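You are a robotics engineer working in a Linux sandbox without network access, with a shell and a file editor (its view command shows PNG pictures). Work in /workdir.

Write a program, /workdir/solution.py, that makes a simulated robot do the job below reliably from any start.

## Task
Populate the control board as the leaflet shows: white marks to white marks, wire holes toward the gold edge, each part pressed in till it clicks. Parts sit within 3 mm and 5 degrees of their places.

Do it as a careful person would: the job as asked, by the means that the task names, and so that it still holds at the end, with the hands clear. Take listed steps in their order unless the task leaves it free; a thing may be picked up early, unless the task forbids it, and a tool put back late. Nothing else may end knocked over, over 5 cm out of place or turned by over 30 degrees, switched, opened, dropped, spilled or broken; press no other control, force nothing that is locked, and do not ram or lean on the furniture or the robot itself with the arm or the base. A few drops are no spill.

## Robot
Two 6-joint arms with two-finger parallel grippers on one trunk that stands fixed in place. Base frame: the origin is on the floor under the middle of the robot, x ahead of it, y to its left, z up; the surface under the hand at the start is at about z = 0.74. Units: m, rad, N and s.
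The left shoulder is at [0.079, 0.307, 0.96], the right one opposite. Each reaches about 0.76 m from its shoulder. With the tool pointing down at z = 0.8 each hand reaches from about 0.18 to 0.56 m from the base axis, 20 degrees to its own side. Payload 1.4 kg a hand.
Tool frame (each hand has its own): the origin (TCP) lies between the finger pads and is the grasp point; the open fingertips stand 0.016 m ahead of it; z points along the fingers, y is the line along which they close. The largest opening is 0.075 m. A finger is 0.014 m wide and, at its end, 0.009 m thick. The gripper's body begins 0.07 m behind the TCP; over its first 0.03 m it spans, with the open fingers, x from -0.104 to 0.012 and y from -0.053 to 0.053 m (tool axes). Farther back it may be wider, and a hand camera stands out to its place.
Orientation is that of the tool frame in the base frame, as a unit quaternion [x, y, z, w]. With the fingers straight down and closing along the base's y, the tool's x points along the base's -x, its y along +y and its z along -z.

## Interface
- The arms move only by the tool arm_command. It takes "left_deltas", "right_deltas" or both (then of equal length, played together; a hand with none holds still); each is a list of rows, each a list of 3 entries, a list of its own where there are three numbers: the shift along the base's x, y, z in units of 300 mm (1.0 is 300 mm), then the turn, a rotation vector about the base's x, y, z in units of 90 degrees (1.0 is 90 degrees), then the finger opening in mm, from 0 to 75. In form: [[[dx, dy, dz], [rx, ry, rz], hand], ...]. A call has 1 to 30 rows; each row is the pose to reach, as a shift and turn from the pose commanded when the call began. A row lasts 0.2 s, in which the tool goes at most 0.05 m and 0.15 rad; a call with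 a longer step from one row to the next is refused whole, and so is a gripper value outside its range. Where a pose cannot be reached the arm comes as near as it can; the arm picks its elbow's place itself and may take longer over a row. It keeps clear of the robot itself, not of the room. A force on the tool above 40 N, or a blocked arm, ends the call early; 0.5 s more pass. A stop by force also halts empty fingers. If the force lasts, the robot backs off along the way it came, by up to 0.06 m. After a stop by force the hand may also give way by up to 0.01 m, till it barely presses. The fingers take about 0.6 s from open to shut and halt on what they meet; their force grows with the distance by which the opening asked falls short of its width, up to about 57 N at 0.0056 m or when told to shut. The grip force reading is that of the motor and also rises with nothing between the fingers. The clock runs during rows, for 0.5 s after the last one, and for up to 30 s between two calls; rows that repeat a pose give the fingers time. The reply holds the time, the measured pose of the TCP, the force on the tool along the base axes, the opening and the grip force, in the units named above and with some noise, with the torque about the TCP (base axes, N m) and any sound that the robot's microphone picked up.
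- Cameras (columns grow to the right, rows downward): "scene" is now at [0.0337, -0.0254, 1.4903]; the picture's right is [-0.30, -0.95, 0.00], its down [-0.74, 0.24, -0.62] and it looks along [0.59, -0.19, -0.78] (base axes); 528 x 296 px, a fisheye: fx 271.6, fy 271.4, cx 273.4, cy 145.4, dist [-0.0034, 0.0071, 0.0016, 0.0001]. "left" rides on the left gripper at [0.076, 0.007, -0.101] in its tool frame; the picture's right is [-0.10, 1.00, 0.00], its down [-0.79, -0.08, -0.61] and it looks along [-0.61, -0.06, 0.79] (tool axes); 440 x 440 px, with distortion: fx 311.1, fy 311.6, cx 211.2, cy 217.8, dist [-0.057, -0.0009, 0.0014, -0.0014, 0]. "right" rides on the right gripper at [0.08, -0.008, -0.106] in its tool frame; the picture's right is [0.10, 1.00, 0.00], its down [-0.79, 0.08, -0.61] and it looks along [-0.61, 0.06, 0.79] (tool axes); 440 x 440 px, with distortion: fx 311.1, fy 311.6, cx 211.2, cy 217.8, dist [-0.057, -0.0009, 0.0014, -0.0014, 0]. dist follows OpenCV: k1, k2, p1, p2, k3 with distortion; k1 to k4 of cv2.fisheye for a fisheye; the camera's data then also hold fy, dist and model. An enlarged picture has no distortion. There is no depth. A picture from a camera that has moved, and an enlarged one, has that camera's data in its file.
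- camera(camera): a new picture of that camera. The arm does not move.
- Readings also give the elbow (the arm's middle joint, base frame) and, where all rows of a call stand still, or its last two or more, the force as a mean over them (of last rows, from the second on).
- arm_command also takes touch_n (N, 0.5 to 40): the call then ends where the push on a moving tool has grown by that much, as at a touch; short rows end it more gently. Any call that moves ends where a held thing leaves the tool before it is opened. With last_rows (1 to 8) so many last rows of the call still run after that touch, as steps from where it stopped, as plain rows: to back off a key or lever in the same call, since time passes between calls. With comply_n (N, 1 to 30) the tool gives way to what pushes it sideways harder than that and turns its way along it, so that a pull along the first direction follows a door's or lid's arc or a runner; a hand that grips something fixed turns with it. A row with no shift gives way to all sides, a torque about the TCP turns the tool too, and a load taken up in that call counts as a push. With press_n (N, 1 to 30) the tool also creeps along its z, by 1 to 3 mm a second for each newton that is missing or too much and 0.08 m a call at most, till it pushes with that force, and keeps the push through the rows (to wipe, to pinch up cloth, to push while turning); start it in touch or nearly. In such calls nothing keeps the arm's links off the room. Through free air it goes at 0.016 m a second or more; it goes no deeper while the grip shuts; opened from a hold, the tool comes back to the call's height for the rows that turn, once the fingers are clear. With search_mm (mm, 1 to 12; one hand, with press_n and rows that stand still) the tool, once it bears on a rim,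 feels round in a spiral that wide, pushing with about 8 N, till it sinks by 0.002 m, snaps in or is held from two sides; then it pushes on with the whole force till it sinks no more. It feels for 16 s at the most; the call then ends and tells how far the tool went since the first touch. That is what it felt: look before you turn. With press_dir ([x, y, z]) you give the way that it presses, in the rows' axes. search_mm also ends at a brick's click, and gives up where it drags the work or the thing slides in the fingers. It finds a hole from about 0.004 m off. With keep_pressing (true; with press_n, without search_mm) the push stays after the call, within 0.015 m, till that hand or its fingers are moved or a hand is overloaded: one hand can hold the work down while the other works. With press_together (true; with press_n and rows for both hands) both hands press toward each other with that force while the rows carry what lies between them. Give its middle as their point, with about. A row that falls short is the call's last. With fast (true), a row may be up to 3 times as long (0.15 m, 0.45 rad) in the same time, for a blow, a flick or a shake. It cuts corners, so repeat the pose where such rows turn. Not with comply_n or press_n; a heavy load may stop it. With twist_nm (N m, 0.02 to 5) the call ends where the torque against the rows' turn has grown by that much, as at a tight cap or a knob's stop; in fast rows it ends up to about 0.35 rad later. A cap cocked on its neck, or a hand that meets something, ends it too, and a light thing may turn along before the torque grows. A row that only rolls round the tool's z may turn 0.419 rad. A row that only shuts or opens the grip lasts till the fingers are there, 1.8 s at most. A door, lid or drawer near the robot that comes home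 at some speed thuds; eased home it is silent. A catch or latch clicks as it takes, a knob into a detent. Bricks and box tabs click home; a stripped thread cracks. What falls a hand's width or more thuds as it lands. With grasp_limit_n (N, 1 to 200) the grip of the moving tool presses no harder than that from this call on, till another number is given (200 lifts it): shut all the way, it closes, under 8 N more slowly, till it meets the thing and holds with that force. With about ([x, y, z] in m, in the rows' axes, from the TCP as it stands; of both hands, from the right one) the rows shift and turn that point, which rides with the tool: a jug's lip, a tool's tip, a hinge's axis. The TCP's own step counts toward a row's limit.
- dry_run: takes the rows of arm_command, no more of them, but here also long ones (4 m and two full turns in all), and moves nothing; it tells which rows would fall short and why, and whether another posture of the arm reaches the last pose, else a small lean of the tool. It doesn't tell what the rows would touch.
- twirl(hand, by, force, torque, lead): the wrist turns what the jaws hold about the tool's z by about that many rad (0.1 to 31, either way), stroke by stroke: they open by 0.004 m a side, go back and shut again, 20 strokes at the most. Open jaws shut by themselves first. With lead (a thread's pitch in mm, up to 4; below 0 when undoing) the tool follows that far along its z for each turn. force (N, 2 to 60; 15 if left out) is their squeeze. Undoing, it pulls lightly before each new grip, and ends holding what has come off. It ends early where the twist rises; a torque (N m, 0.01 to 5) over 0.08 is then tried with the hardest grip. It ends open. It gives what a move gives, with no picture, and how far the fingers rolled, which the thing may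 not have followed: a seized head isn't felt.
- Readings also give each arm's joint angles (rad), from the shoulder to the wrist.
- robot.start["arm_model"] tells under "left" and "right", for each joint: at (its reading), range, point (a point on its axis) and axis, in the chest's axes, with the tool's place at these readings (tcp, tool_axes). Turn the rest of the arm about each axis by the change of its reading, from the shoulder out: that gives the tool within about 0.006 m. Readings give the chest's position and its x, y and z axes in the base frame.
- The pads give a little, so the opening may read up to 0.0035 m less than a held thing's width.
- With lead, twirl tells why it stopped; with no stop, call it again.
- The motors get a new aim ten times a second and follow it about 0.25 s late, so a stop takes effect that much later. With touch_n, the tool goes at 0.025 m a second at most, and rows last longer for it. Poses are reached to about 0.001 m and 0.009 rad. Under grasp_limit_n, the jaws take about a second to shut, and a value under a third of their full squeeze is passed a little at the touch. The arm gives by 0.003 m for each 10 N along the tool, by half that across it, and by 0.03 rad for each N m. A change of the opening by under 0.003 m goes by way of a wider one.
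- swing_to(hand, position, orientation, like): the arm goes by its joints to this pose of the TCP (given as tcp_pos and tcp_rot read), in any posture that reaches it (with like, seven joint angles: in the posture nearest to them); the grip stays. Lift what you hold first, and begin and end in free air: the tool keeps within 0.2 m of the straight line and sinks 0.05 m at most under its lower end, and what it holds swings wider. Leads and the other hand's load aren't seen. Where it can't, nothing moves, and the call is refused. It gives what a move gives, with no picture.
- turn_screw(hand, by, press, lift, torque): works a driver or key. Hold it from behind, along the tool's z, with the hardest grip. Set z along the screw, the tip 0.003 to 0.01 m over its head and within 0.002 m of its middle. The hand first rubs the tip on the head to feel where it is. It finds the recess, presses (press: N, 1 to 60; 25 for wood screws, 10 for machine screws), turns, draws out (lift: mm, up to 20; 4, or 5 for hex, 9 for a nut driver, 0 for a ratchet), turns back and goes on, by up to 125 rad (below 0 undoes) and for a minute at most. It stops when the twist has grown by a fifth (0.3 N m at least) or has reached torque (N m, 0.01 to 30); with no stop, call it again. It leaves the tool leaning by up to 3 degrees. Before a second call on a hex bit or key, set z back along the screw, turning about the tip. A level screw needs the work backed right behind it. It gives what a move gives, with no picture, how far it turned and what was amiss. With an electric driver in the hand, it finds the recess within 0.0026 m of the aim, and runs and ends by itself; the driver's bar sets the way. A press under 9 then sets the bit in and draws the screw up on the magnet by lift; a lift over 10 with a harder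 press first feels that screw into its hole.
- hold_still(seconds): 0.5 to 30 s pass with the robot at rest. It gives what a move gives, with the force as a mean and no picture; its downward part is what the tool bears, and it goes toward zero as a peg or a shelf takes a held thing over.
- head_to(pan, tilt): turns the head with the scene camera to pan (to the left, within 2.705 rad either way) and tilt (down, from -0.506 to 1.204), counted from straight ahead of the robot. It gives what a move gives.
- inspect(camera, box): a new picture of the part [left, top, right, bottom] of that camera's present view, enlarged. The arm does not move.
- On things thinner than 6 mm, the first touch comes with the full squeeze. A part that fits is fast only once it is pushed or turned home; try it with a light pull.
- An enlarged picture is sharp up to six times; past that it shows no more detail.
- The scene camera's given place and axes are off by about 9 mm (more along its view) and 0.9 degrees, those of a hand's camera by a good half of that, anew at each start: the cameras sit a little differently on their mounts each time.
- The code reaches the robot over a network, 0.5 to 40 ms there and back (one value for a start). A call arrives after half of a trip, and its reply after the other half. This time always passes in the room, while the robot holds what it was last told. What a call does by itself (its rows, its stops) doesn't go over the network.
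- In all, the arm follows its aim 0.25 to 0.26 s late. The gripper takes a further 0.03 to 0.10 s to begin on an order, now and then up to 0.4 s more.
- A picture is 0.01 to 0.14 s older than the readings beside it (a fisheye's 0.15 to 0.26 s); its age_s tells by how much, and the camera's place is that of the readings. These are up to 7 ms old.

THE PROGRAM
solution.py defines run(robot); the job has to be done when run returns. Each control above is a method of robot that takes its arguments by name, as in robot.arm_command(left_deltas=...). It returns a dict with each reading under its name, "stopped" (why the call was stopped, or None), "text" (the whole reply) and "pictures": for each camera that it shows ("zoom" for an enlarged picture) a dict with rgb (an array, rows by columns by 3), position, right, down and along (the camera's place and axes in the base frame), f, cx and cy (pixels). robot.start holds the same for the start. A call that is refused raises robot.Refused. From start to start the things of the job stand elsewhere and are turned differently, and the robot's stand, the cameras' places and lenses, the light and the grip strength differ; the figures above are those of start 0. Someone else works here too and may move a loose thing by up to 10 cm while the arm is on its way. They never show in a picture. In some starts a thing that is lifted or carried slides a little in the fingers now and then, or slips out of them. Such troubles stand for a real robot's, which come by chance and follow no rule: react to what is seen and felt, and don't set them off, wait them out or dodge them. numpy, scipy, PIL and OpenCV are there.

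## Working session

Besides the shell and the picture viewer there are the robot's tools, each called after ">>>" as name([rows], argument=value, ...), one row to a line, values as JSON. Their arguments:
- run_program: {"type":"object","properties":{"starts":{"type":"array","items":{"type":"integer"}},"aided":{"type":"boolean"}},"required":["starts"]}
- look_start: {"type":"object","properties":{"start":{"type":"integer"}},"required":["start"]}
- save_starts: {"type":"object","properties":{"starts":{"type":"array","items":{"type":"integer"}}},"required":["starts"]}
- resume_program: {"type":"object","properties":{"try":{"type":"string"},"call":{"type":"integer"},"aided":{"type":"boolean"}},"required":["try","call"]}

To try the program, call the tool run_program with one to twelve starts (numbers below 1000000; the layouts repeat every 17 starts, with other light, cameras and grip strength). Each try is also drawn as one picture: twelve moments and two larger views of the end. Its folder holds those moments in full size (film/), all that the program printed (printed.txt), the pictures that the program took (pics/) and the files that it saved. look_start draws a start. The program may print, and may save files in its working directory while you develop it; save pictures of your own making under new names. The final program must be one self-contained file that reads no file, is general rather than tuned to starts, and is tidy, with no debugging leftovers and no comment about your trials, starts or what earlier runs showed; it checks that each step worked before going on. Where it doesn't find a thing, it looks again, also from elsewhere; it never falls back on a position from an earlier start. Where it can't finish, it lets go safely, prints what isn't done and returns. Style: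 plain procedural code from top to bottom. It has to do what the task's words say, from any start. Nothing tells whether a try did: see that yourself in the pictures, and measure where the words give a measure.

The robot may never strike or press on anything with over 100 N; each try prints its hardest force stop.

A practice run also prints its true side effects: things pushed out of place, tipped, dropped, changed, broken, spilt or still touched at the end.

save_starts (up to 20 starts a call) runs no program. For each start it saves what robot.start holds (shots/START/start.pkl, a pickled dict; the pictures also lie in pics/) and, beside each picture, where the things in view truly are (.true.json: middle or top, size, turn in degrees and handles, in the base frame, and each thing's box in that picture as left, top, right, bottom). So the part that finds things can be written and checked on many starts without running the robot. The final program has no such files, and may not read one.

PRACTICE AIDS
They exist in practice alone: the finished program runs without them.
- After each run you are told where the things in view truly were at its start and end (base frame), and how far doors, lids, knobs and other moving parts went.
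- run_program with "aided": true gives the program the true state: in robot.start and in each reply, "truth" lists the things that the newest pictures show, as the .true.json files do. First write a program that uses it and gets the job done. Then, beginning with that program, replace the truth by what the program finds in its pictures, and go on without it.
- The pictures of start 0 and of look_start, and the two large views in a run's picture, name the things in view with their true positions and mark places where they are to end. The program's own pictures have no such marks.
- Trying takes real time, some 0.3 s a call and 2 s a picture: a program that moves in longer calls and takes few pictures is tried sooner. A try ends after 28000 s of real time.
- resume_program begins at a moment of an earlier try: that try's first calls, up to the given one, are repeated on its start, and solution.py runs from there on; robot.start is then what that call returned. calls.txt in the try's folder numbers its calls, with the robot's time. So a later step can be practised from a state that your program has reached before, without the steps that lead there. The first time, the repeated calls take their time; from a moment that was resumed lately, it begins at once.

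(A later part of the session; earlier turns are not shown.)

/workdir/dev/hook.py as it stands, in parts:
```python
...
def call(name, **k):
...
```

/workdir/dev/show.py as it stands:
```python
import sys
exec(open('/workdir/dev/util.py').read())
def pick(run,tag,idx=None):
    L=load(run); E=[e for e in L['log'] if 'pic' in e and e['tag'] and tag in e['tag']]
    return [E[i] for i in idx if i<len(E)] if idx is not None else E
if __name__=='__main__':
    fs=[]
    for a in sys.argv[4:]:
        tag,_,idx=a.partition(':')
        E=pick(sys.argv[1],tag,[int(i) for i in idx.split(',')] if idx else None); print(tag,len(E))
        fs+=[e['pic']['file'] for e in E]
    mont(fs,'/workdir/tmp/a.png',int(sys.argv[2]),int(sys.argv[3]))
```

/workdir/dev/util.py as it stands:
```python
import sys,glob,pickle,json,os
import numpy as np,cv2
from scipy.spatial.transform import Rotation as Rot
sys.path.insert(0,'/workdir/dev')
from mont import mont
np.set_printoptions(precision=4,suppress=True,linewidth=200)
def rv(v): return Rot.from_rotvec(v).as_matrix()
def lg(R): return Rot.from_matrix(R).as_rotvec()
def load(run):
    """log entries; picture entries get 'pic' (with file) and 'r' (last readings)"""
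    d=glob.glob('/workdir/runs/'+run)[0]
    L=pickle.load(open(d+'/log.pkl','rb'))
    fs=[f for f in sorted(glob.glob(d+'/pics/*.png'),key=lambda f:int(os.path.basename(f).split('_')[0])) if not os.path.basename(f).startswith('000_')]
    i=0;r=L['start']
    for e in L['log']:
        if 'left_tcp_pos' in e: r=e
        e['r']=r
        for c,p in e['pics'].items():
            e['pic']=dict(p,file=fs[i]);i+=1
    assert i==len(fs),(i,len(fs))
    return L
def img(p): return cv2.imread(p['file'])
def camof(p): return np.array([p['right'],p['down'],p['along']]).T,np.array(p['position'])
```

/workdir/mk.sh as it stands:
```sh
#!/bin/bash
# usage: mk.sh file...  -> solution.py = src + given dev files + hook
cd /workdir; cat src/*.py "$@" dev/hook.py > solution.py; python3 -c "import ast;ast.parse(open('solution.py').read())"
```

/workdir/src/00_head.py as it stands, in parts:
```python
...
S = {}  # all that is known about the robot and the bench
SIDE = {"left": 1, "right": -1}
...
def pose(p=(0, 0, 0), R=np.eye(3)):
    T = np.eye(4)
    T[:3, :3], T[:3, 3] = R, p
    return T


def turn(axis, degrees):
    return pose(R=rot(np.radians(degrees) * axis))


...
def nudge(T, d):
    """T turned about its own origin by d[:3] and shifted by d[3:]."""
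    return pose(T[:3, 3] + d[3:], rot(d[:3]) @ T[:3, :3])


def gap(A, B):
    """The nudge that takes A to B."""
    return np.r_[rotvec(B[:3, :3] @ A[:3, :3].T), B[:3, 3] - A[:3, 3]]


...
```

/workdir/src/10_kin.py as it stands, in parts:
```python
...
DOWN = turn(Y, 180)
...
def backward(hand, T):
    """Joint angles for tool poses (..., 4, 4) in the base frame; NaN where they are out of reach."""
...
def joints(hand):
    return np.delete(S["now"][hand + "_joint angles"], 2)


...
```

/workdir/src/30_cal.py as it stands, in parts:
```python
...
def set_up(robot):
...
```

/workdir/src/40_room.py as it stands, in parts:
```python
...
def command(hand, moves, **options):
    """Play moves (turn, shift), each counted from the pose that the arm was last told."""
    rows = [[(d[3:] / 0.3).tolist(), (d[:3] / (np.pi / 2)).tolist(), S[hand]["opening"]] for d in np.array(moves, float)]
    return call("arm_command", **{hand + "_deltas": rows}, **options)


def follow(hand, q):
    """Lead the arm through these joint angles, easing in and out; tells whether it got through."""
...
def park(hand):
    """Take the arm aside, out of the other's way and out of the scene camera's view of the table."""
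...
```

View /workdir/start0/pics/000_scene.png

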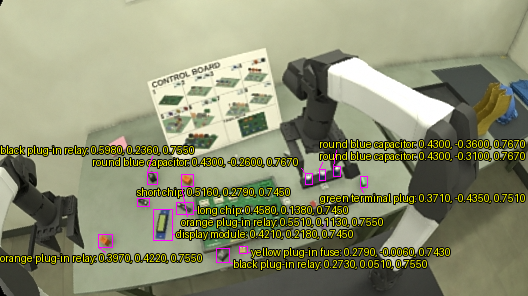

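```bash
cd /workdir && cat > dev/ctl1.py <<'E'
exec(open('/workdir/dev/vis.py').read())
def rawload(run): return pickle.load(open(glob.glob('/workdir/runs/'+run)[0]+'/log.pkl','rb'))
def rp(e,h): return pose(e[h+'_tcp_pos'],Rotation.from_quat(e[h+'_tcp_rot']).as_matrix())
D=rawload(sys.argv[1]); L=D['log']
aim={h:rp(D['start'],h) for h in SIDE}; t0=0
for e in L:
    if e['name']=='arm_command':
        for h in SIDE:
            k=h+'_deltas'
            if k in e['args']:
                r=e['args'][k][-1]; d=np.r_[np.array(r[1])*np.pi/2,np.array(r[0])*0.3]
                aim[h]=nudge(aim[h],d)
                g=gap(aim[h],rp(e,h))
                if e['n']<int(sys.argv[2]): print(e['n'],h[0],'rows',len(e['args'][k]),'extra %.2f'%(e['time']-t0-0.2*len(e['args'][k])),'meas-aim mm',np.round(g[3:]*1e3,1),'mrad',np.round(g[:3]*1e3),'stopped' if e['stopped'] else '')
    if 'time' in e: t0=e['time']
print(L[62]['text']); print(L[80].keys())
E
python3 dev/ctl1.py 014_start11 78
```

```text
1 l rows 15 extra 0.60 meas-aim mm [-1.3  2.4 -2. ] mrad [-6.  5.  1.] 
2 r rows 18 extra 0.60 meas-aim mm [ 1.  -2.8 -4.6] mrad [-1.  3. -5.] 
14 l rows 21 extra 15.00 meas-aim mm [-1.3  2.   1.5] mrad [ 2. -7.  2.] 
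16 l rows 9 extra 1.20 meas-aim mm [-0.9 -0.1 -3.1] mrad [12.  9. -9.] 
18 l rows 8 extra 1.20 meas-aim mm [-0.2  1.1 -3.1] mrad [ 7. 12.  2.] 
20 l rows 9 extra 1.40 meas-aim mm [-1.3 -0.2 -4.5] mrad [14.  4. -5.] 
22 l rows 11 extra 1.20 meas-aim mm [-1.2 -0.1 -1.3] mrad [13. -7. -4.] 
24 l rows 25 extra 1.10 meas-aim mm [-1.4  2.1 -4.7] mrad [ 6. 14.  7.] 
26 l rows 9 extra 1.20 meas-aim mm [-1.7  0.8 -1.7] mrad [11.  3. -4.] 
28 l rows 10 extra 2.00 meas-aim mm [ 0.6  2.1 -2.5] mrad [-6.  7.  6.] 
30 l rows 7 extra 1.00 meas-aim mm [-1.7 -3.5  6.2] mrad [-16.  -1.   2.] 
32 l rows 11 extra 0.90 meas-aim mm [-1.2  1.8 -4.2] mrad [11.  2. -2.] 
34 l rows 27 extra 1.10 meas-aim mm [ 2.6 -1.1 -0.9] mrad [-4. -2. -9.] 
35 r rows 20 extra 0.70 meas-aim mm [ 2.3 -1.1  1.2] mrad [ 6. -0. -6.] 
37 r rows 17 extra 1.30 meas-aim mm [-0.2 -1.   1.5] mrad [ -4. -13.  11.] 
39 r rows 5 extra 1.20 meas-aim mm [ 2.4 -0.6 -2.9] mrad [-5.  7.  2.] 
41 r rows 10 extra 1.20 meas-aim mm [-0.1 -0.3 -0.9] mrad [-4. 16. -7.] 
43 r rows 6 extra 1.40 meas-aim mm [-0.9 -1.  -0.7] mrad [10.  1.  5.] 
45 r rows 8 extra 1.00 meas-aim mm [-0.1  1.   2.9] mrad [  5. -13.   8.] 
47 r rows 25 extra 1.20 meas-aim mm [ 0.7 -0.6 -4. ] mrad [-13.   8.  -6.] 
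49 r rows 9 extra 1.10 meas-aim mm [ 1.5 -0.4 -2.2] mrad [ -6.  17. -10.] 
51 r rows 8 extra 1.20 meas-aim mm [ 1.4  0.4 -1.3] mrad [-7.  9. -9.] 
53 r rows 7 extra 1.10 meas-aim mm [-0.1 -3.   0.4] mrad [14.  1. -8.] 
55 r rows 30 extra 1.00 meas-aim mm [ 3.3 -3.6 -2.9] mrad [-3.  2.  5.] 
56 r rows 5 extra 0.60 meas-aim mm [ 1.8 -3.8 -2.6] mrad [-3.  5. 10.] 
58 l rows 1 extra 2.30 meas-aim mm [ 0.1 -1.2 -1. ] mrad [-8. -5.  1.] 
59 l rows 16 extra 0.60 meas-aim mm [-0.1  1.4 -2.2] mrad [5. 4. 3.] 
61 l rows 2 extra 0.90 meas-aim mm [ 2.4 -0.3  1.4] mrad [12. -7.  2.] 
62 l rows 1 extra 1.30 meas-aim mm [-1.7  1.1 -0.2] mrad [ 2. -3.  2.] 
63 l rows 5 extra 0.80 meas-aim mm [1.1 0.5 3.2] mrad [-5. -3.  1.] stopped
64 l rows 1 extra 0.60 meas-aim mm [-1.4  0.8  1.8] mrad [-5.  1.  1.] 
65 l rows 1 extra 1.50 meas-aim mm [-3.1 -0.5  3.2] mrad [-6.  6.  3.] 
66 l rows 5 extra 0.50 meas-aim mm [-5.1  0.4  2.5] mrad [-5. 11. -0.] 
67 l rows 29 extra 1.60 meas-aim mm [-3.  -2.   4.2] mrad [-11.  -1.  12.] 
70 l rows 1 extra 1.50 meas-aim mm [-1.7  0.9  2.8] mrad [-14.  -2.  11.] 
71 l rows 1 extra 0.70 meas-aim mm [-2.2  1.3  3.4] mrad [-5. -2.  7.] 
72 l rows 1 extra 0.60 meas-aim mm [-2.8  2.1  3. ] mrad [-0.  0.  3.] 
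73 l rows 1 extra 1.40 meas-aim mm [-1.9  0.3  4.1] mrad [5. 3. 0.] 
74 l rows 1 extra 0.50 meas-aim mm [-0.9  0.7  3.4] mrad [11.  9. -1.] 
75 l rows 1 extra 0.60 meas-aim mm [-0.8  0.1  3.1] mrad [12.  7. -2.] 
77 l rows 3 extra 0.90 meas-aim mm [-0.8 -0.4 11.8] mrad [11.  5.  4.] stopped
time: 119.5
left_tcp_pos: [0.268, 0.1983, 0.7571]
left_tcp_rot: [0.781, -0.618, 0.078, 0.047]
left_ft_force: [0.1, 1.1, 1.4]
left_ft_torque: [-0.01, -0.02, 0.01]
left_finger_gap: 0.0247
left_finger_force: 0.1
left_joint angles: [0.171, 0.227, 0.0, 2.735, 0.087, 1.415, 1.981]
left_elbow: [0.1378, 0.2861, 1.2141]
right_tcp_pos: [0.1395, -0.5615, 0.9963]
right_tcp_rot: [0.601, 0.799, 0.002, -0.002]
right_ft_force: [0.3, -0.8, 1.2]
right_ft_torque: [-0.02, -0.02, 0.02]
right_finger_gap: 0.0748
right_finger_force: 0.0
right_joint angles: [-1.278, 0.18, 0.0, 1.567, 1.4, 1.569, 0.01]
right_elbow: [0.0789, -0.3627, 1.2198]
left joints allow a turn about the tool's z of: [4.014, 0.0]
chest position: [0.0014, -0.0003, 0.9607]
chest axes: [[1.0, 0.0, 0.0], [0.0, 1.0, 0.0], [0.0, 0.0, 1.0]]
head pan, tilt: [0.0, 0.998]
stopped in row 5 (left hand): the force on the tool changed by as much as was asked; the commanded pose now lies on the row's line, as far along as the tool got
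dict_keys(['stopped', 'text', 'time', 'left_tcp_pos', 'left_tcp_rot', 'left_ft_force', 'left_mean force', 'left_ft_torque', 'left_finger_gap', 'left_finger_force', 'left_joint angles', 'left_elbow', 'right_tcp_pos', 'right_tcp_rot', 'right_ft_force', 'right_mean force', 'right_ft_torque', 'right_finger_gap', 'right_finger_force', 'right_joint angles', 'right_elbow', "left joints allow a turn about the tool's z of", 'chest position', 'chest axes', 'head pan, tilt', 'heard', 'truth', 'pics', 'name', 'args', 'real', 'n', 'tag', 'scene', 'arms'])
```

```bash
cd /workdir && cat > dev/exp7.py <<'E'

def run(robot):
    set_up(robot)
    for hand in SIDE: park(hand)
    hand = "right"
    T = pose([0.42, -0.05, 0.88]) @ turn(Z, 20) @ DOWN
    follow(hand, [joints(hand), backward(hand, T)])
    z = np.zeros(6)
    def mv(*p): return np.r_[0, 0, 0, np.array(p) / 1000]
    S["tag"] = "hold"
    for _ in range(4): call("hold_still", seconds=0.5)
    S["tag"] = "zero"
    for _ in range(6): command(hand, [z])
    S["tag"] = "zero8"
    for _ in range(3): command(hand, [z] * 8)
    for ax in np.eye(3):
        S["tag"] = "ramp"
        for s in (1, -1):
            for _ in range(8): command(hand, [mv(*(s * 0.7 * ax))])
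        S["tag"] = "ramp touch"
        for s in (1, -1):
            for _ in range(8): command(hand, [mv(*(s * 0.7 * ax))], touch_n=30)
    S["tag"] = "down 15 + waits"
    for wait in (0, 3, 8):
        for s in (-1, 1, -1, 1):
            command(hand, [mv(0, 0, s * 3 * (i + 1)) for i in range(5)] + [mv(0, 0, s * 15)] * wait)
    S["tag"] = "down slow"
    for s in (-1, 1, -1, 1):
        command(hand, [mv(0, 0, s * 0.75 * (i + 1)) for i in range(20)])
    S["tag"] = "down steps"
    for s in (-1, 1):
        for _ in range(8): command(hand, [mv(0, 0, s * 2)])
    S["tag"] = "press air"
    for _ in range(3): command(hand, [z] * 2, press_n=3, press_dir=[0, 0, -1])
    for _ in range(2): command(hand, [z] * 2)
E
./mk.sh dev/exp7.py
cat > dev/ctl2.py <<'E'
exec(open('/workdir/dev/vis.py').read())
def rawload(run): return pickle.load(open(glob.glob('/workdir/runs/'+run)[0]+'/log.pkl','rb'))
def rp(e,h): return pose(e[h+'_tcp_pos'],Rotation.from_quat(e[h+'_tcp_rot']).as_matrix())
D=rawload(sys.argv[1]); L=D['log']; h=sys.argv[2]
aim=rp(D['start'],h); t0=0; tag=None; ref=None
for e in L:
    if 'time' not in e: continue
    rows=e['args'].get(h+'_deltas',[]) if e['name']=='arm_command' else []
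    if rows:
        r=rows[-1]; aim=nudge(aim,np.r_[np.array(r[1])*np.pi/2,np.array(r[0])*0.3])
    if e['tag']:
        if ref is None: ref=aim; q0=np.delete(e[h+'_joint angles'],2)
        if e['tag']!=tag: tag=e['tag']; print('--',tag)
        q=np.delete(e[h+'_joint angles'],2); g=gap(aim,rp(e,h))
        print('%3d r%-2d +%.1f'%(e['n'],len(rows),e['time']-t0-0.2*len(rows)),'aim %5.1f %5.1f %5.1f'%tuple(gap(ref,aim)[3:]*1e3),'| err %5.1f %5.1f %5.1f'%tuple(g[3:]*1e3),'| q-qaim',' '.join('%3d'%v for v in np.round((q-backward(h,aim))*1e3)),'| q',' '.join('%3d'%v for v in np.round((q-q0)*1e3)),'STOP' if e['stopped'] else '')
    t0=e['time']
E
```

```text
(no output)
```

>>> run_program(starts=[23])

```text
start 23: the program ran to its end; ended at 177 s after 149 calls; force stops 0; side effects: none; picture: runs/015_start23/film.png
truly, at the start (base frame, m): long chip middle [0.429, 0.459, 0.745], turned -145.0 degrees; short chip middle [0.261, 0.429, 0.745], turned -34.0 degrees; round blue capacitor middle [0.38, -0.11, 0.767], turned -144.0 degrees; round blue capacitor middle [0.38, -0.16, 0.767], turned -144.0 degrees; round blue capacitor middle [0.38, -0.21, 0.767], turned -144.0 degrees; black plug-in relay middle [0.244, 0.322, 0.755], turned -75.0 degrees; orange plug-in relay middle [0.537, 0.508, 0.755], turned 77.0 degrees; orange plug-in relay middle [0.639, 0.35, 0.755], turned -122.0 degrees; black plug-in relay middle [0.545, 0.228, 0.755], turned 7.0 degrees; red plug-in fuse middle [0.223, -0.067, 0.743], turned -164.0 degrees; yellow plug-in fuse middle [0.205, 0.006, 0.743], turned 100.0 degrees; purple plug-in fuse middle [0.247, -0.202, 0.743], turned -61.0 degrees; green terminal plug middle [0.536, -0.001, 0.751], turned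 -86.0 degrees; grey terminal plug middle [0.218, -0.245, 0.751], turned -81.0 degrees; white spacer middle [0.392, -0.065, 0.754], turned -77.0 degrees; white spacer middle [0.421, -0.25, 0.754], turned 81.0 degrees
truly, at the end (base frame, m): long chip middle [0.429, 0.459, 0.745], turned -145.0 degrees; short chip middle [0.261, 0.429, 0.745], turned -34.0 degrees; round blue capacitor middle [0.38, -0.11, 0.767], turned -144.0 degrees; round blue capacitor middle [0.38, -0.16, 0.767], turned -144.0 degrees; black plug-in relay middle [0.244, 0.322, 0.755], turned -75.0 degrees; orange plug-in relay middle [0.537, 0.508, 0.755], turned 77.0 degrees; orange plug-in relay middle [0.639, 0.35, 0.755], turned -122.0 degrees; black plug-in relay middle [0.545, 0.228, 0.755], turned 7.0 degrees; red plug-in fuse middle [0.223, -0.067, 0.743], turned -164.0 degrees; yellow plug-in fuse middle [0.205, 0.006, 0.743], turned 100.0 degrees; purple plug-in fuse middle [0.247, -0.202, 0.743], turned -61.0 degrees; green terminal plug middle [0.536, -0.001, 0.751], turned -86.0 degrees; grey terminal plug middle [0.218, -0.245, 0.751], turned -81.0 degrees; white spacer middle [0.392, -0.065, 0.754], turned -77.0 degrees; display module middle [0.478, 0.359, 0.745], turned -102.0 degrees; control board middle [0.34, 0.12, 0.763], turned -90.0 degrees
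```

```bash
cd /workdir && python3 dev/ctl2.py 015_start23 right
```

```text
-- hold
  4 r0  +1.0 aim   0.0   0.0   0.0 | err  -1.0  -1.6   5.6 | q-qaim   0 -23  19  -1  -5   0 | q   0   0   0   0   0   0 
  5 r0  +1.0 aim   0.0   0.0   0.0 | err  -2.3   0.3   4.5 | q-qaim   0 -17  12   0  -3   0 | q   0   6  -7   1   2   0 
  6 r0  +1.0 aim   0.0   0.0   0.0 | err  -2.3   0.3   4.5 | q-qaim   0 -17  12   0  -3   0 | q   0   6  -7   1   2   0 
  7 r0  +1.1 aim   0.0   0.0   0.0 | err  -2.3   0.3   4.5 | q-qaim   0 -17  12   0  -1   0 | q   0   6  -7   1   4   0 
-- zero
  8 r1  +0.5 aim   0.0   0.0   0.0 | err  -2.3   0.4   4.5 | q-qaim   2 -17  12   0  -1   0 | q   2   6  -7   1   4   0 
  9 r1  +0.5 aim   0.0   0.0   0.0 | err  -2.3   0.4   4.5 | q-qaim   2 -17  12   0  -1   0 | q   2   6  -7   1   4   0 
 10 r1  +0.5 aim   0.0   0.0   0.0 | err  -2.3   0.4   4.5 | q-qaim   2 -17  12   0  -1   0 | q   2   6  -7   1   4   0 
 11 r1  +0.5 aim   0.0   0.0   0.0 | err  -2.3   0.4   4.5 | q-qaim   2 -17  12   0  -1   0 | q   2   6  -7   1   4   0 
 12 r1  +0.5 aim   0.0   0.0   0.0 | err  -2.2   0.5   4.5 | q-qaim   2 -17  12   0  -1   0 | q   2   6  -7   1   4   0 
 13 r1  +0.5 aim   0.0   0.0   0.0 | err  -2.2   0.5   4.5 | q-qaim   2 -17  12   0  -1   0 | q   2   6  -7   1   4   0 
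-- zero8
 14 r8  +0.5 aim   0.0   0.0   0.0 | err  -2.2   0.5   4.5 | q-qaim   2 -17  12   0  -1   0 | q   2   6  -7   1   4   0 
 15 r8  +0.6 aim   0.0   0.0   0.0 | err  -2.2   0.6   4.4 | q-qaim   2 -17  10   0  -1   0 | q   2   6  -9   1   4   0 
 16 r8  +0.5 aim   0.0   0.0   0.0 | err  -2.2   0.7   4.4 | q-qaim   2 -16  10   0  -1   0 | q   2   7  -9   1   4   0 
-- ramp
 17 r1  +0.5 aim   0.7   0.0   0.0 | err  -2.0  -0.9   4.3 | q-qaim   1 -16  14  -3  -1   1 | q   0  11 -12   1   4   0 
 18 r1  +0.5 aim   1.4   0.0   0.0 | err  -1.0   0.6   3.5 | q-qaim   1 -17  15  -4  -1   2 | q   0  13 -17   3   4   0 
 19 r1  +0.5 aim   2.1   0.0   0.0 | err  -2.1   1.1   4.6 | q-qaim   2 -16  13  -3  -1   2 | q   0  18 -26   7   4   0 
 20 r1  +0.5 aim   2.8   0.0   0.0 | err  -1.0   0.3   3.2 | q-qaim   3 -14  11  -5  -1   3 | q   0  23 -35   8   4   0 
 21 r1  +0.6 aim   3.5   0.0   0.0 | err  -1.7   0.7   3.6 | q-qaim   2 -16  11  -4  -1   4 | q  -2  25 -42  12   4   0 
 22 r1  +0.5 aim   4.2   0.0   0.0 | err  -0.4   2.7   3.1 | q-qaim   3 -17  16  -8  -1   5 | q  -2  28 -44  12   4   0 
 23 r1  +0.5 aim   4.9   0.0   0.0 | err  -1.3   2.4   2.6 | q-qaim   3 -17  20 -11  -1   6 | q  -2  32 -47  12   4   0 
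 24 r1  +0.5 aim   5.6   0.0   0.0 | err  -1.6   1.3   3.2 | q-qaim   4 -18  18 -11  -1   6 | q  -2  35 -56  15   4   0 
 25 r1  +0.5 aim   4.9   0.0   0.0 | err  -1.2   1.5   3.4 | q-qaim   3 -14   9  -6  -1   6 | q  -2  35 -58  17   4   0 
 26 r1  +0.5 aim   4.2   0.0   0.0 | err  -0.5   1.5   3.4 | q-qaim   3 -10   2  -3  -1   5 | q  -2  35 -58  17   4   0 
 27 r1  +1.4 aim   3.5   0.0   0.0 | err  -2.1  -0.0  -3.1 | q-qaim   1  -7  29 -18  -1   2 | q  -3  34 -24  -2   4  -2 
 28 r1  +0.5 aim   2.8   0.0   0.0 | err  -1.8  -1.0  -4.4 | q-qaim   1  -3  25 -15  -1   3 | q  -2  34 -21  -2   4   0 
 29 r1  +0.5 aim   2.1   0.0   0.0 | err  -2.1  -1.5  -7.3 | q-qaim   0   0  30 -17  -1   2 | q  -2  34  -9  -7   4   0 
 30 r1  +0.5 aim   1.4   0.0   0.0 | err  -1.4  -1.5  -7.3 | q-qaim  -1   4  23 -13  -1   2 | q  -2  34  -9  -6   4   0 
 31 r1  +0.6 aim   0.7   0.0   0.0 | err  -1.8  -2.2  -7.7 | q-qaim   1   5  24 -13  -1   1 | q   0  32  -2  -9   4   0 
 32 r1  +0.5 aim   0.0   0.0   0.0 | err  -1.6  -2.6  -8.0 | q-qaim  -2   5  26 -14  -1   0 | q  -2  28   7 -13   4   0 
-- ramp touch
 33 r1  +0.5 aim   0.7   0.0   0.0 | err  -2.4  -1.3  -8.5 | q-qaim   1   1  33 -17  -1   1 | q   0  28   7 -13   4   0 
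 34 r1  +0.6 aim   1.4   0.0   0.0 | err  -2.9  -1.6  -8.4 | q-qaim  -1  -2  37 -20  -1   2 | q  -2  28   5 -13   4   0 
 35 r1  +0.7 aim   2.1   0.0   0.0 | err  -3.5  -1.6  -8.4 | q-qaim   0  -6  44 -23  -1   2 | q  -2  28   5 -13   4   0 
 36 r1  +0.5 aim   2.8   0.0   0.0 | err  -2.7  -1.1  -7.0 | q-qaim   1  -7  43 -26  -1   3 | q  -2  30  -3 -13   4   0 
 37 r1  +0.5 aim   3.5   0.0   0.0 | err  -3.4  -0.2  -3.6 | q-qaim   2 -11  39 -25  -1   4 | q  -2  30 -14  -9   4   0 
 38 r1  +0.5 aim   4.2   0.0   0.0 | err  -3.2  -1.5  -2.5 | q-qaim   2 -15  43 -27  -1   3 | q  -3  30 -17  -7   4  -2 
 39 r1  +0.6 aim   4.9   0.0   0.0 | err  -2.3   0.9  -0.8 | q-qaim   2 -19  39 -27  -1   6 | q  -3  30 -28  -4   4   0 
 40 r1  +0.5 aim   5.6   0.0   0.0 | err  -2.8   0.7  -0.8 | q-qaim   3 -23  46 -30  -1   4 | q  -3  30 -28  -4   4  -2 
 41 r1  +0.5 aim   4.9   0.0   0.0 | err  -2.1   0.7  -0.8 | q-qaim   2 -19  39 -27  -1   4 | q  -3  30 -28  -4   4  -2 
 42 r1  +1.3 aim   4.2   0.0   0.0 | err  -1.7   0.5  -2.0 | q-qaim   2 -15  32 -19  -1   3 | q  -3  30 -28   1   4  -2 
 43 r1  +1.2 aim   3.5   0.0   0.0 | err  -2.8   0.3   2.1 | q-qaim   2 -11  16  -6  -1   2 | q  -2  30 -37  10   4  -2 
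 44 r1  +0.6 aim   2.8   0.0   0.0 | err  -2.0   0.6   2.3 | q-qaim   1  -7   9  -3  -1   3 | q  -2  30 -37  10   4   0 
 45 r1  +1.2 aim   2.1   0.0   0.0 | err  -2.1   0.1  -0.6 | q-qaim   2  -6  16  -7  -1   2 | q   0  28 -23   3   4   0 
 46 r1  +0.5 aim   1.4   0.0   0.0 | err  -1.5   0.1  -0.7 | q-qaim   1   0   9  -4  -1   2 | q   0  30 -23   3   4   0 
 47 r1  +0.6 aim   0.7   0.0   0.0 | err  -1.7  -1.9  -2.1 | q-qaim   1   1  10  -3  -1   1 | q   0  28 -16   1   4   0 
 48 r1  +0.5 aim   0.0   0.0   0.0 | err  -1.0  -2.0  -2.2 | q-qaim   0   5   3   0  -1   0 | q   0  28 -16   1   4   0 
-- ramp
 49 r1  +0.5 aim   0.0   0.7   0.0 | err  -1.1  -2.6  -2.3 | q-qaim  -1   3   8  -2  -1  -1 | q   0  28 -16   1   4   0 
 50 r1  +1.4 aim   0.0   1.4   0.0 | err   1.7   1.4   4.2 | q-qaim  -1   2 -21  12  -1  -3 | q   2  30 -49  17   4   0 
 51 r1  +0.5 aim   0.0   2.1   0.0 | err   1.3   2.2   6.0 | q-qaim   0   2 -26  14  -1  -2 | q   4  32 -58  21   4   2 
 52 r1  +0.5 aim   0.0   2.8   0.0 | err   1.4   1.6   6.1 | q-qaim  -1  -1 -21  12  -1  -3 | q   4  32 -58  21   4   2 
 53 r1  +0.5 aim   0.0   3.5   0.0 | err   1.4   0.9   6.1 | q-qaim  -2  -3 -17  10  -1  -4 | q   4  32 -58  21   4   2 
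 54 r1  +0.5 aim   0.0   4.2   0.0 | err   1.9   1.3   5.6 | q-qaim   0  -4 -17  11  -1  -2 | q   7  34 -63  24   4   5 
 55 r1  +0.5 aim   0.0   4.9   0.0 | err   2.1   0.4   5.6 | q-qaim  -2  -3 -15   9  -1  -4 | q   7  37 -66  24   4   5 
 56 r1  +0.5 aim   0.0   5.6   0.0 | err   2.1  -0.3   5.6 | q-qaim  -3  -6 -11   6  -1  -5 | q   7  37 -66  24   4   5 
 57 r1  +0.6 aim   0.0   4.9   0.0 | err   2.1   0.5   5.6 | q-qaim  -2  -3 -15   9  -1  -4 | q   7  37 -66  24   4   5 
 58 r1  +0.5 aim   0.0   4.2   0.0 | err   2.1   1.0   5.6 | q-qaim   0  -1 -20  11  -1  -2 | q   7  37 -66  24   4   5 
 59 r1  +0.5 aim   0.0   3.5   0.0 | err   2.1   1.7   5.6 | q-qaim   1   2 -25  13  -1  -1 | q   7  37 -66  24   4   5 
 60 r1  +0.6 aim   0.0   2.8   0.0 | err   2.5   2.1   5.7 | q-qaim   2   4 -29  15  -1   0 | q   7  37 -66  24   4   5 
 61 r1  +0.7 aim   0.0   2.1   0.0 | err   2.3   2.1   4.9 | q-qaim   1   7 -33  17  -1   1 | q   5  37 -65  24   4   5 
 62 r1  +0.5 aim   0.0   1.4   0.0 | err   1.9   3.2   3.2 | q-qaim   2   9 -35  19  -1   2 | q   5  37 -63  24   4   5 
 63 r1  +0.7 aim   0.0   0.7   0.0 | err   2.1   3.5   3.2 | q-qaim   3  12 -39  21  -1   2 | q   4  37 -63  24   4   3 
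 64 r1  +0.5 aim   0.0   0.0   0.0 | err   0.1   3.2   3.0 | q-qaim   4  14 -35  21  -1   3 | q   4  37 -54  22   4   3 
-- ramp touch
 65 r1  +0.5 aim   0.0   0.7   0.0 | err   0.1   3.5   2.1 | q-qaim   4  12 -32  21  -1   4 | q   5  37 -56  24   4   5 
 66 r1  +1.4 aim   0.0   1.4   0.0 | err  -1.9  -1.3  -3.8 | q-qaim   2   7   4   2  -1   2 | q   5  35 -24   7   4   5 
 67 r1  +0.5 aim   0.0   2.1   0.0 | err  -2.0  -1.7  -3.9 | q-qaim   1   5   8  -2  -1   1 | q   5  35 -24   5   4   5 
 68 r1  +1.4 aim   0.0   2.8   0.0 | err   2.2   2.4   4.8 | q-qaim   2   4 -33  19  -1   0 | q   7  37 -70  28   4   5 
 69 r1  +0.5 aim   0.0   3.5   0.0 | err   0.5   2.6   5.9 | q-qaim   1   4 -32  20  -1  -1 | q   7  39 -73  31   4   5 
 70 r1  +0.5 aim   0.0   4.2   0.0 | err   0.5   1.9   5.9 | q-qaim   0   1 -27  18  -1  -2 | q   7  39 -73  31   4   5 
 71 r1  +0.6 aim   0.0   4.9   0.0 | err   0.6   1.2   5.9 | q-qaim  -2  -1 -22  16  -1  -4 | q   7  39 -73  31   4   5 
 72 r1  +0.5 aim   0.0   5.6   0.0 | err   2.9   1.3   6.8 | q-qaim  -1   1 -29  18  -1  -5 | q   9  44 -84  36   4   5 
 73 r1  +0.5 aim   0.0   4.9   0.0 | err   3.1   2.0   6.9 | q-qaim   0   4 -31  20  -1  -4 | q   9  44 -82  35   4   5 
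 74 r1  +0.5 aim   0.0   4.2   0.0 | err   3.1   2.7   6.8 | q-qaim   2   6 -36  22  -1  -2 | q   9  44 -82  35   4   5 
 75 r1  +0.5 aim   0.0   3.5   0.0 | err   0.6   1.6   4.2 | q-qaim   3   7 -36  22  -1  -1 | q   9  42 -77  33   4   5 
 76 r1  +0.5 aim   0.0   2.8   0.0 | err   0.9   1.4   4.7 | q-qaim   2   9 -36  26  -1   0 | q   7  42 -73  35   4   5 
 77 r1  +0.5 aim   0.0   2.1   0.0 | err   0.9   2.0   4.6 | q-qaim   3  12 -41  28  -1   1 | q   7  42 -73  35   4   5 
 78 r1  +0.6 aim   0.0   1.4   0.0 | err   0.8   2.7   4.1 | q-qaim   4  14 -44  30  -1   2 | q   7  42 -72  35   4   5 
 79 r1  +0.5 aim   0.0   0.7   0.0 | err   1.4   1.6   1.7 | q-qaim   3  17 -39  28  -1   4 | q   4  42 -63  31   4   5 
 80 r1  +0.5 aim   0.0   0.0   0.0 | err   0.9   2.7   1.5 | q-qaim   5  19 -44  30  -1   5 | q   5  42 -63  31   4   5 
-- ramp
 81 r1  +0.5 aim   0.0   0.0   0.7 | err  -1.3   1.4  -0.0 | q-qaim   4  19 -34  25  -1   5 | q   4  42 -56  29   4   5 
 82 r1  +0.5 aim   0.0   0.0   1.4 | err  -1.5   1.5  -0.9 | q-qaim   4  19 -31  22  -1   5 | q   4  42 -56  29   4   5 
 83 r1  +1.3 aim   0.0   0.0   2.1 | err  -1.5   1.0  -1.6 | q-qaim   4  19 -28  21  -1   3 | q   4  42 -56  31   4   3 
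 84 r1  +1.3 aim   0.0   0.0   2.8 | err  -1.5   0.7  -1.2 | q-qaim   2  18 -27  24  -1   3 | q   2  41 -58  36   4   3 
 85 r1  +0.5 aim   0.0   0.0   3.5 | err  -1.8   0.2  -1.6 | q-qaim   2  19 -26  25  -1   3 | q   2  42 -59  40   4   3 
 86 r1  +0.5 aim   0.0   0.0   4.2 | err  -1.7   0.2  -2.2 | q-qaim   2  19 -23  22  -1   3 | q   2  42 -59  40   4   3 
 87 r1  +0.5 aim   0.0   0.0   4.9 | err  -1.6  -0.2  -3.0 | q-qaim   0  19 -20  19  -1   3 | q   0  42 -59  40   4   3 
 88 r1  +0.5 aim   0.0   0.0   5.6 | err  -1.4   0.5  -3.2 | q-qaim   0  18 -19  19  -1   3 | q   0  41 -61  43   4   3 
 89 r1  +0.5 aim   0.0   0.0   4.9 | err  -1.8  -0.3  -1.8 | q-qaim   0  18 -22  21  -1   2 | q   0  41 -61  42   4   2 
 90 r1  +0.5 aim   0.0   0.0   4.2 | err  -2.0  -0.4  -1.2 | q-qaim   0  18 -25  24  -1   2 | q   0  41 -61  42   4   2 
 91 r1  +0.6 aim   0.0   0.0   3.5 | err  -2.1  -0.2  -0.5 | q-qaim   0  18 -28  27  -1   2 | q   0  41 -61  42   4   2 
 92 r1  +0.5 aim   0.0   0.0   2.8 | err  -2.0  -0.2   0.2 | q-qaim   0  18 -30  30  -1   2 | q   0  41 -61  42   4   2 
 93 r1  +0.5 aim   0.0   0.0   2.1 | err  -1.9  -0.0   0.8 | q-qaim   0  18 -33  32  -1   2 | q   0  41 -61  42   4   2 
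 94 r1  +0.5 aim   0.0   0.0   1.4 | err  -1.0  -1.1   0.5 | q-qaim   0  16 -27  28  -1   2 | q   0  39 -52  35   4   2 
 95 r1  +1.3 aim   0.0   0.0   0.7 | err  -1.0  -0.9   1.1 | q-qaim   0  18 -32  32  -1   2 | q   0  41 -54  36   4   2 
 96 r1  +1.3 aim   0.0   0.0   0.0 | err  -1.6  -0.3   1.5 | q-qaim   2  18 -37  34  -1   3 | q   2  41 -56  35   4   3 
-- ramp touch
 97 r1  +1.2 aim   0.0   0.0   0.7 | err  -0.6  -0.7   2.0 | q-qaim   0  18 -34  31  -1   2 | q   0  41 -56  35   4   2 
 98 r1  +0.5 aim   0.0   0.0   1.4 | err  -0.6  -0.5   1.5 | q-qaim   0  18 -31  28  -1   2 | q   0  41 -56  35   4   2 
 99 r1  +0.6 aim   0.0   0.0   2.1 | err   0.6   0.8   1.8 | q-qaim   0  18 -31  25  -1   2 | q   0  41 -59  35   4   2 
100 r1  +0.5 aim   0.0   0.0   2.8 | err   0.7   0.9   1.1 | q-qaim   0  18 -30  23  -1   2 | q   0  41 -61  35   4   2 
101 r1  +0.5 aim   0.0   0.0   3.5 | err   1.1   0.5   1.4 | q-qaim   2  18 -33  21  -1   2 | q   2  41 -66  36   4   2 
102 r1  +0.5 aim   0.0   0.0   4.2 | err   0.9   0.4   1.0 | q-qaim   2  18 -32  20  -1   2 | q   2  41 -68  38   4   2 
103 r1  +0.5 aim   0.0   0.0   4.9 | err   1.1   0.5   0.5 | q-qaim   0  18 -29  17  -1   2 | q   0  41 -68  38   4   2 
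104 r1  +0.5 aim   0.0   0.0   5.6 | err   3.0   0.7   1.5 | q-qaim   0  18 -37  19  -1   2 | q   0  41 -79  43   4   2 
105 r1  +0.5 aim   0.0   0.0   4.9 | err   3.0   0.7   2.3 | q-qaim   0  18 -40  22  -1   2 | q   0  41 -79  43   4   2 
106 r1  +1.4 aim   0.0   0.0   4.2 | err  -1.9  -0.0  -5.1 | q-qaim   2  16  -4   6  -1   2 | q   2  39 -40  24   4   2 
107 r1  +0.5 aim   0.0   0.0   3.5 | err  -1.8  -0.8  -4.8 | q-qaim   0  14  -4   4  -1   2 | q   0  37 -37  19   4   2 
108 r1  +0.5 aim   0.0   0.0   2.8 | err  -1.6  -0.7  -4.3 | q-qaim   0  14  -4   7  -1   2 | q   0  37 -35  19   4   2 
109 r1  +0.6 aim   0.0   0.0   2.1 | err  -1.1  -1.7  -5.8 | q-qaim   0  12   4   0  -1   2 | q   0  35 -24  10   4   2 
110 r1  +0.5 aim   0.0   0.0   1.4 | err  -1.1  -1.6  -5.1 | q-qaim   0  12   1   3  -1   2 | q   0  35 -24  10   4   2 
111 r1  +0.5 aim   0.0   0.0   0.7 | err  -2.3  -0.8  -6.2 | q-qaim   0  11   3   1  -1   2 | q   0  34 -19   5   4   2 
112 r1  +0.5 aim   0.0   0.0   0.0 | err  -2.2  -0.8  -6.0 | q-qaim   0  12   2   2  -1   2 | q   0  35 -17   3   4   2 
-- down 15 + waits
113 r5  +0.5 aim   0.0   0.0 -15.0 | err  -1.5  -0.0  -1.6 | q-qaim   0   7  -1   3  -1   2 | q   0  32  35 -53   4   2 
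114 r5  +1.5 aim   0.0   0.0   0.0 | err   0.1   1.7   1.6 | q-qaim   2  11 -25  21  -1   2 | q   2  34 -44  22   4   2 
115 r5  +0.6 aim   0.0   0.0 -15.0 | err  -0.6   0.7   6.2 | q-qaim   0   9 -39  35  -1   2 | q   0  34  -3 -21   4   2 
116 r5  +0.5 aim   0.0   0.0   0.0 | err  -0.5   1.8   2.9 | q-qaim   2  11 -33  25  -1   2 | q   2  34 -52  26   4   2 
117 r8  +1.6 aim   0.0   0.0 -15.0 | err  -1.8   1.4  -2.9 | q-qaim   2   7   2  -2  -1   2 | q   2  32  38 -58   4   2 
118 r8  +1.6 aim   0.0   0.0   0.0 | err  -0.0  -1.0   2.2 | q-qaim   0   9 -23  20  -1   2 | q   0  32 -42  21   4   2 
119 r8  +1.6 aim   0.0   0.0 -15.0 | err  -2.0   0.3  -2.9 | q-qaim   2   5   6  -5  -1   2 | q   2  30  42 -61   4   2 
120 r8  +0.7 aim   0.0   0.0   0.0 | err  -3.7  -0.6 -10.9 | q-qaim   0   7  31 -22  -1   2 | q   0  30  12 -21   4   2 
121 r13 +0.5 aim   0.0   0.0 -15.0 | err  -0.9  -0.7  -5.0 | q-qaim   2   5  15 -11  -1   2 | q   2  30  51 -67   4   2 
122 r13 +0.7 aim   0.0   0.0   0.0 | err  -2.0  -1.0  -9.3 | q-qaim   2   7  28 -22  -1   2 | q   2  30   9 -21   4   2 
123 r13 +0.5 aim   0.0   0.0 -15.0 | err  -2.1  -0.3  -4.2 | q-qaim   2   3  16 -12  -1   2 | q   2  28  52 -68   4   2 
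124 r13 +1.6 aim   0.0   0.0   0.0 | err  -0.8   0.6   2.1 | q-qaim   0   7 -19  16  -1   2 | q   0  30 -38  17   4   2 
-- down slow
125 r20 +0.5 aim   0.0   0.0 -15.0 | err  -0.6   1.4   5.5 | q-qaim   2   5 -27  26  -1   2 | q   2  30   9 -30   4   2 
126 r20 +0.5 aim   0.0   0.0   0.0 | err  -1.3   1.1   0.3 | q-qaim   0   5 -11  13  -1   2 | q   0  28 -30  14   4   2 
127 r20 +0.5 aim   0.0   0.0 -15.0 | err   0.3   0.7   4.1 | q-qaim   2   3 -26  26  -1   2 | q   2  28  10 -30   4   2 
128 r20 +0.5 aim   0.0   0.0   0.0 | err  -0.6   0.2   0.4 | q-qaim   2   5 -19  18  -1   2 | q   2  28 -38  19   4   2 
-- down steps
129 r1  +1.4 aim   0.0   0.0  -2.0 | err  -1.3  -0.3  -0.1 | q-qaim   0   5 -10  12  -1   2 | q   0  28 -21   5   4   2 
130 r1  +0.5 aim   0.0   0.0  -4.0 | err  -1.1  -0.1   0.4 | q-qaim   2   5 -10  10  -1   2 | q   2  28 -14  -4   4   2 
131 r1  +0.5 aim   0.0   0.0  -6.0 | err  -0.4   1.9   1.6 | q-qaim   0   5 -14  13  -1   2 | q   0  28 -10  -9   4   2 
132 r1  +0.5 aim   0.0   0.0  -8.0 | err  -1.2   0.8   0.4 | q-qaim   2   4 -11  11  -1   2 | q   2  28   0 -19   4   2 
133 r1  +0.5 aim   0.0   0.0 -10.0 | err   0.5   0.1   1.3 | q-qaim   0   4 -16  12  -1   2 | q   0  28   2 -25   4   2 
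134 r1  +0.5 aim   0.0   0.0 -12.0 | err  -0.5  -0.2   0.8 | q-qaim   0   3 -11  12  -1   2 | q   0  28  14 -33   4   2 
135 r1  +0.5 aim   0.0   0.0 -14.0 | err  -0.3   1.2   2.0 | q-qaim   0   3 -15  13  -1   2 | q   0  28  17 -40   4   2 
136 r1  +1.3 aim   0.0   0.0 -16.0 | err   0.3   0.4  -0.5 | q-qaim   2   2  -6   2  -1   2 | q   2  28  33 -58   4   2 
137 r1  +0.6 aim   0.0   0.0 -14.0 | err  -0.4   0.8  -2.5 | q-qaim   0   3   5  -3  -1   2 | q   0  28  37 -56   4   2 
138 r1  +1.3 aim   0.0   0.0 -12.0 | err  -0.0   1.1  -0.6 | q-qaim   2   3  -9   6  -1   2 | q   2  28  16 -39   4   2 
139 r1  +0.5 aim   0.0   0.0 -10.0 | err   0.1   0.7   0.7 | q-qaim   0   4 -13  11  -1   2 | q   0  28   5 -26   4   2 
140 r1  +0.6 aim   0.0   0.0  -8.0 | err   0.5  -0.7   0.8 | q-qaim  -2   4 -11  11  -1   2 | q  -2  28   0 -19   4   2 
141 r1  +0.5 aim   0.0   0.0  -6.0 | err   0.3   0.4  -0.3 | q-qaim   0   5  -9   8  -1   2 | q   0  28  -5 -14   4   2 
142 r1  +0.5 aim   0.0   0.0  -4.0 | err  -0.8   1.9  -0.6 | q-qaim   0   5  -6   5  -1   2 | q   0  28 -10  -9   4   2 
143 r1  +1.3 aim   0.0   0.0  -2.0 | err   0.2   0.1   1.7 | q-qaim   0   5 -17  14  -1   2 | q   0  28 -28   7   4   2 
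144 r1  +0.5 aim   0.0   0.0   0.0 | err  -0.7  -1.6   0.3 | q-qaim   0   5  -9  13  -1   2 | q   0  28 -28  14   4   2 
-- press air
145 r2  +0.5 aim   0.0   0.0   0.0 | err  -1.0   0.6  -1.5 | q-qaim   2   5  -4   2  -1   2 | q   2  28 -23   3   4   2 
146 r2  +0.5 aim   0.0   0.0   0.0 | err  -0.8   1.6  -5.7 | q-qaim   2   5  12 -14  -1   2 | q   2  28  -7 -13   4   2 
147 r2  +0.5 aim   0.0   0.0   0.0 | err  -0.9  -0.5 -11.0 | q-qaim   2   5  31 -31  -1   2 | q   2  28  12 -30   4   2 
148 r2  +0.5 aim   0.0   0.0   0.0 | err  -0.9  -0.5 -11.0 | q-qaim   2   5  31 -31  -1   2 | q   2  28  12 -30   4   2 
149 r2  +0.5 aim   0.0   0.0   0.0 | err  -0.9  -0.6 -11.1 | q-qaim   2   5  31 -31  -1   2 | q   2  28  12 -30   4   2 
```

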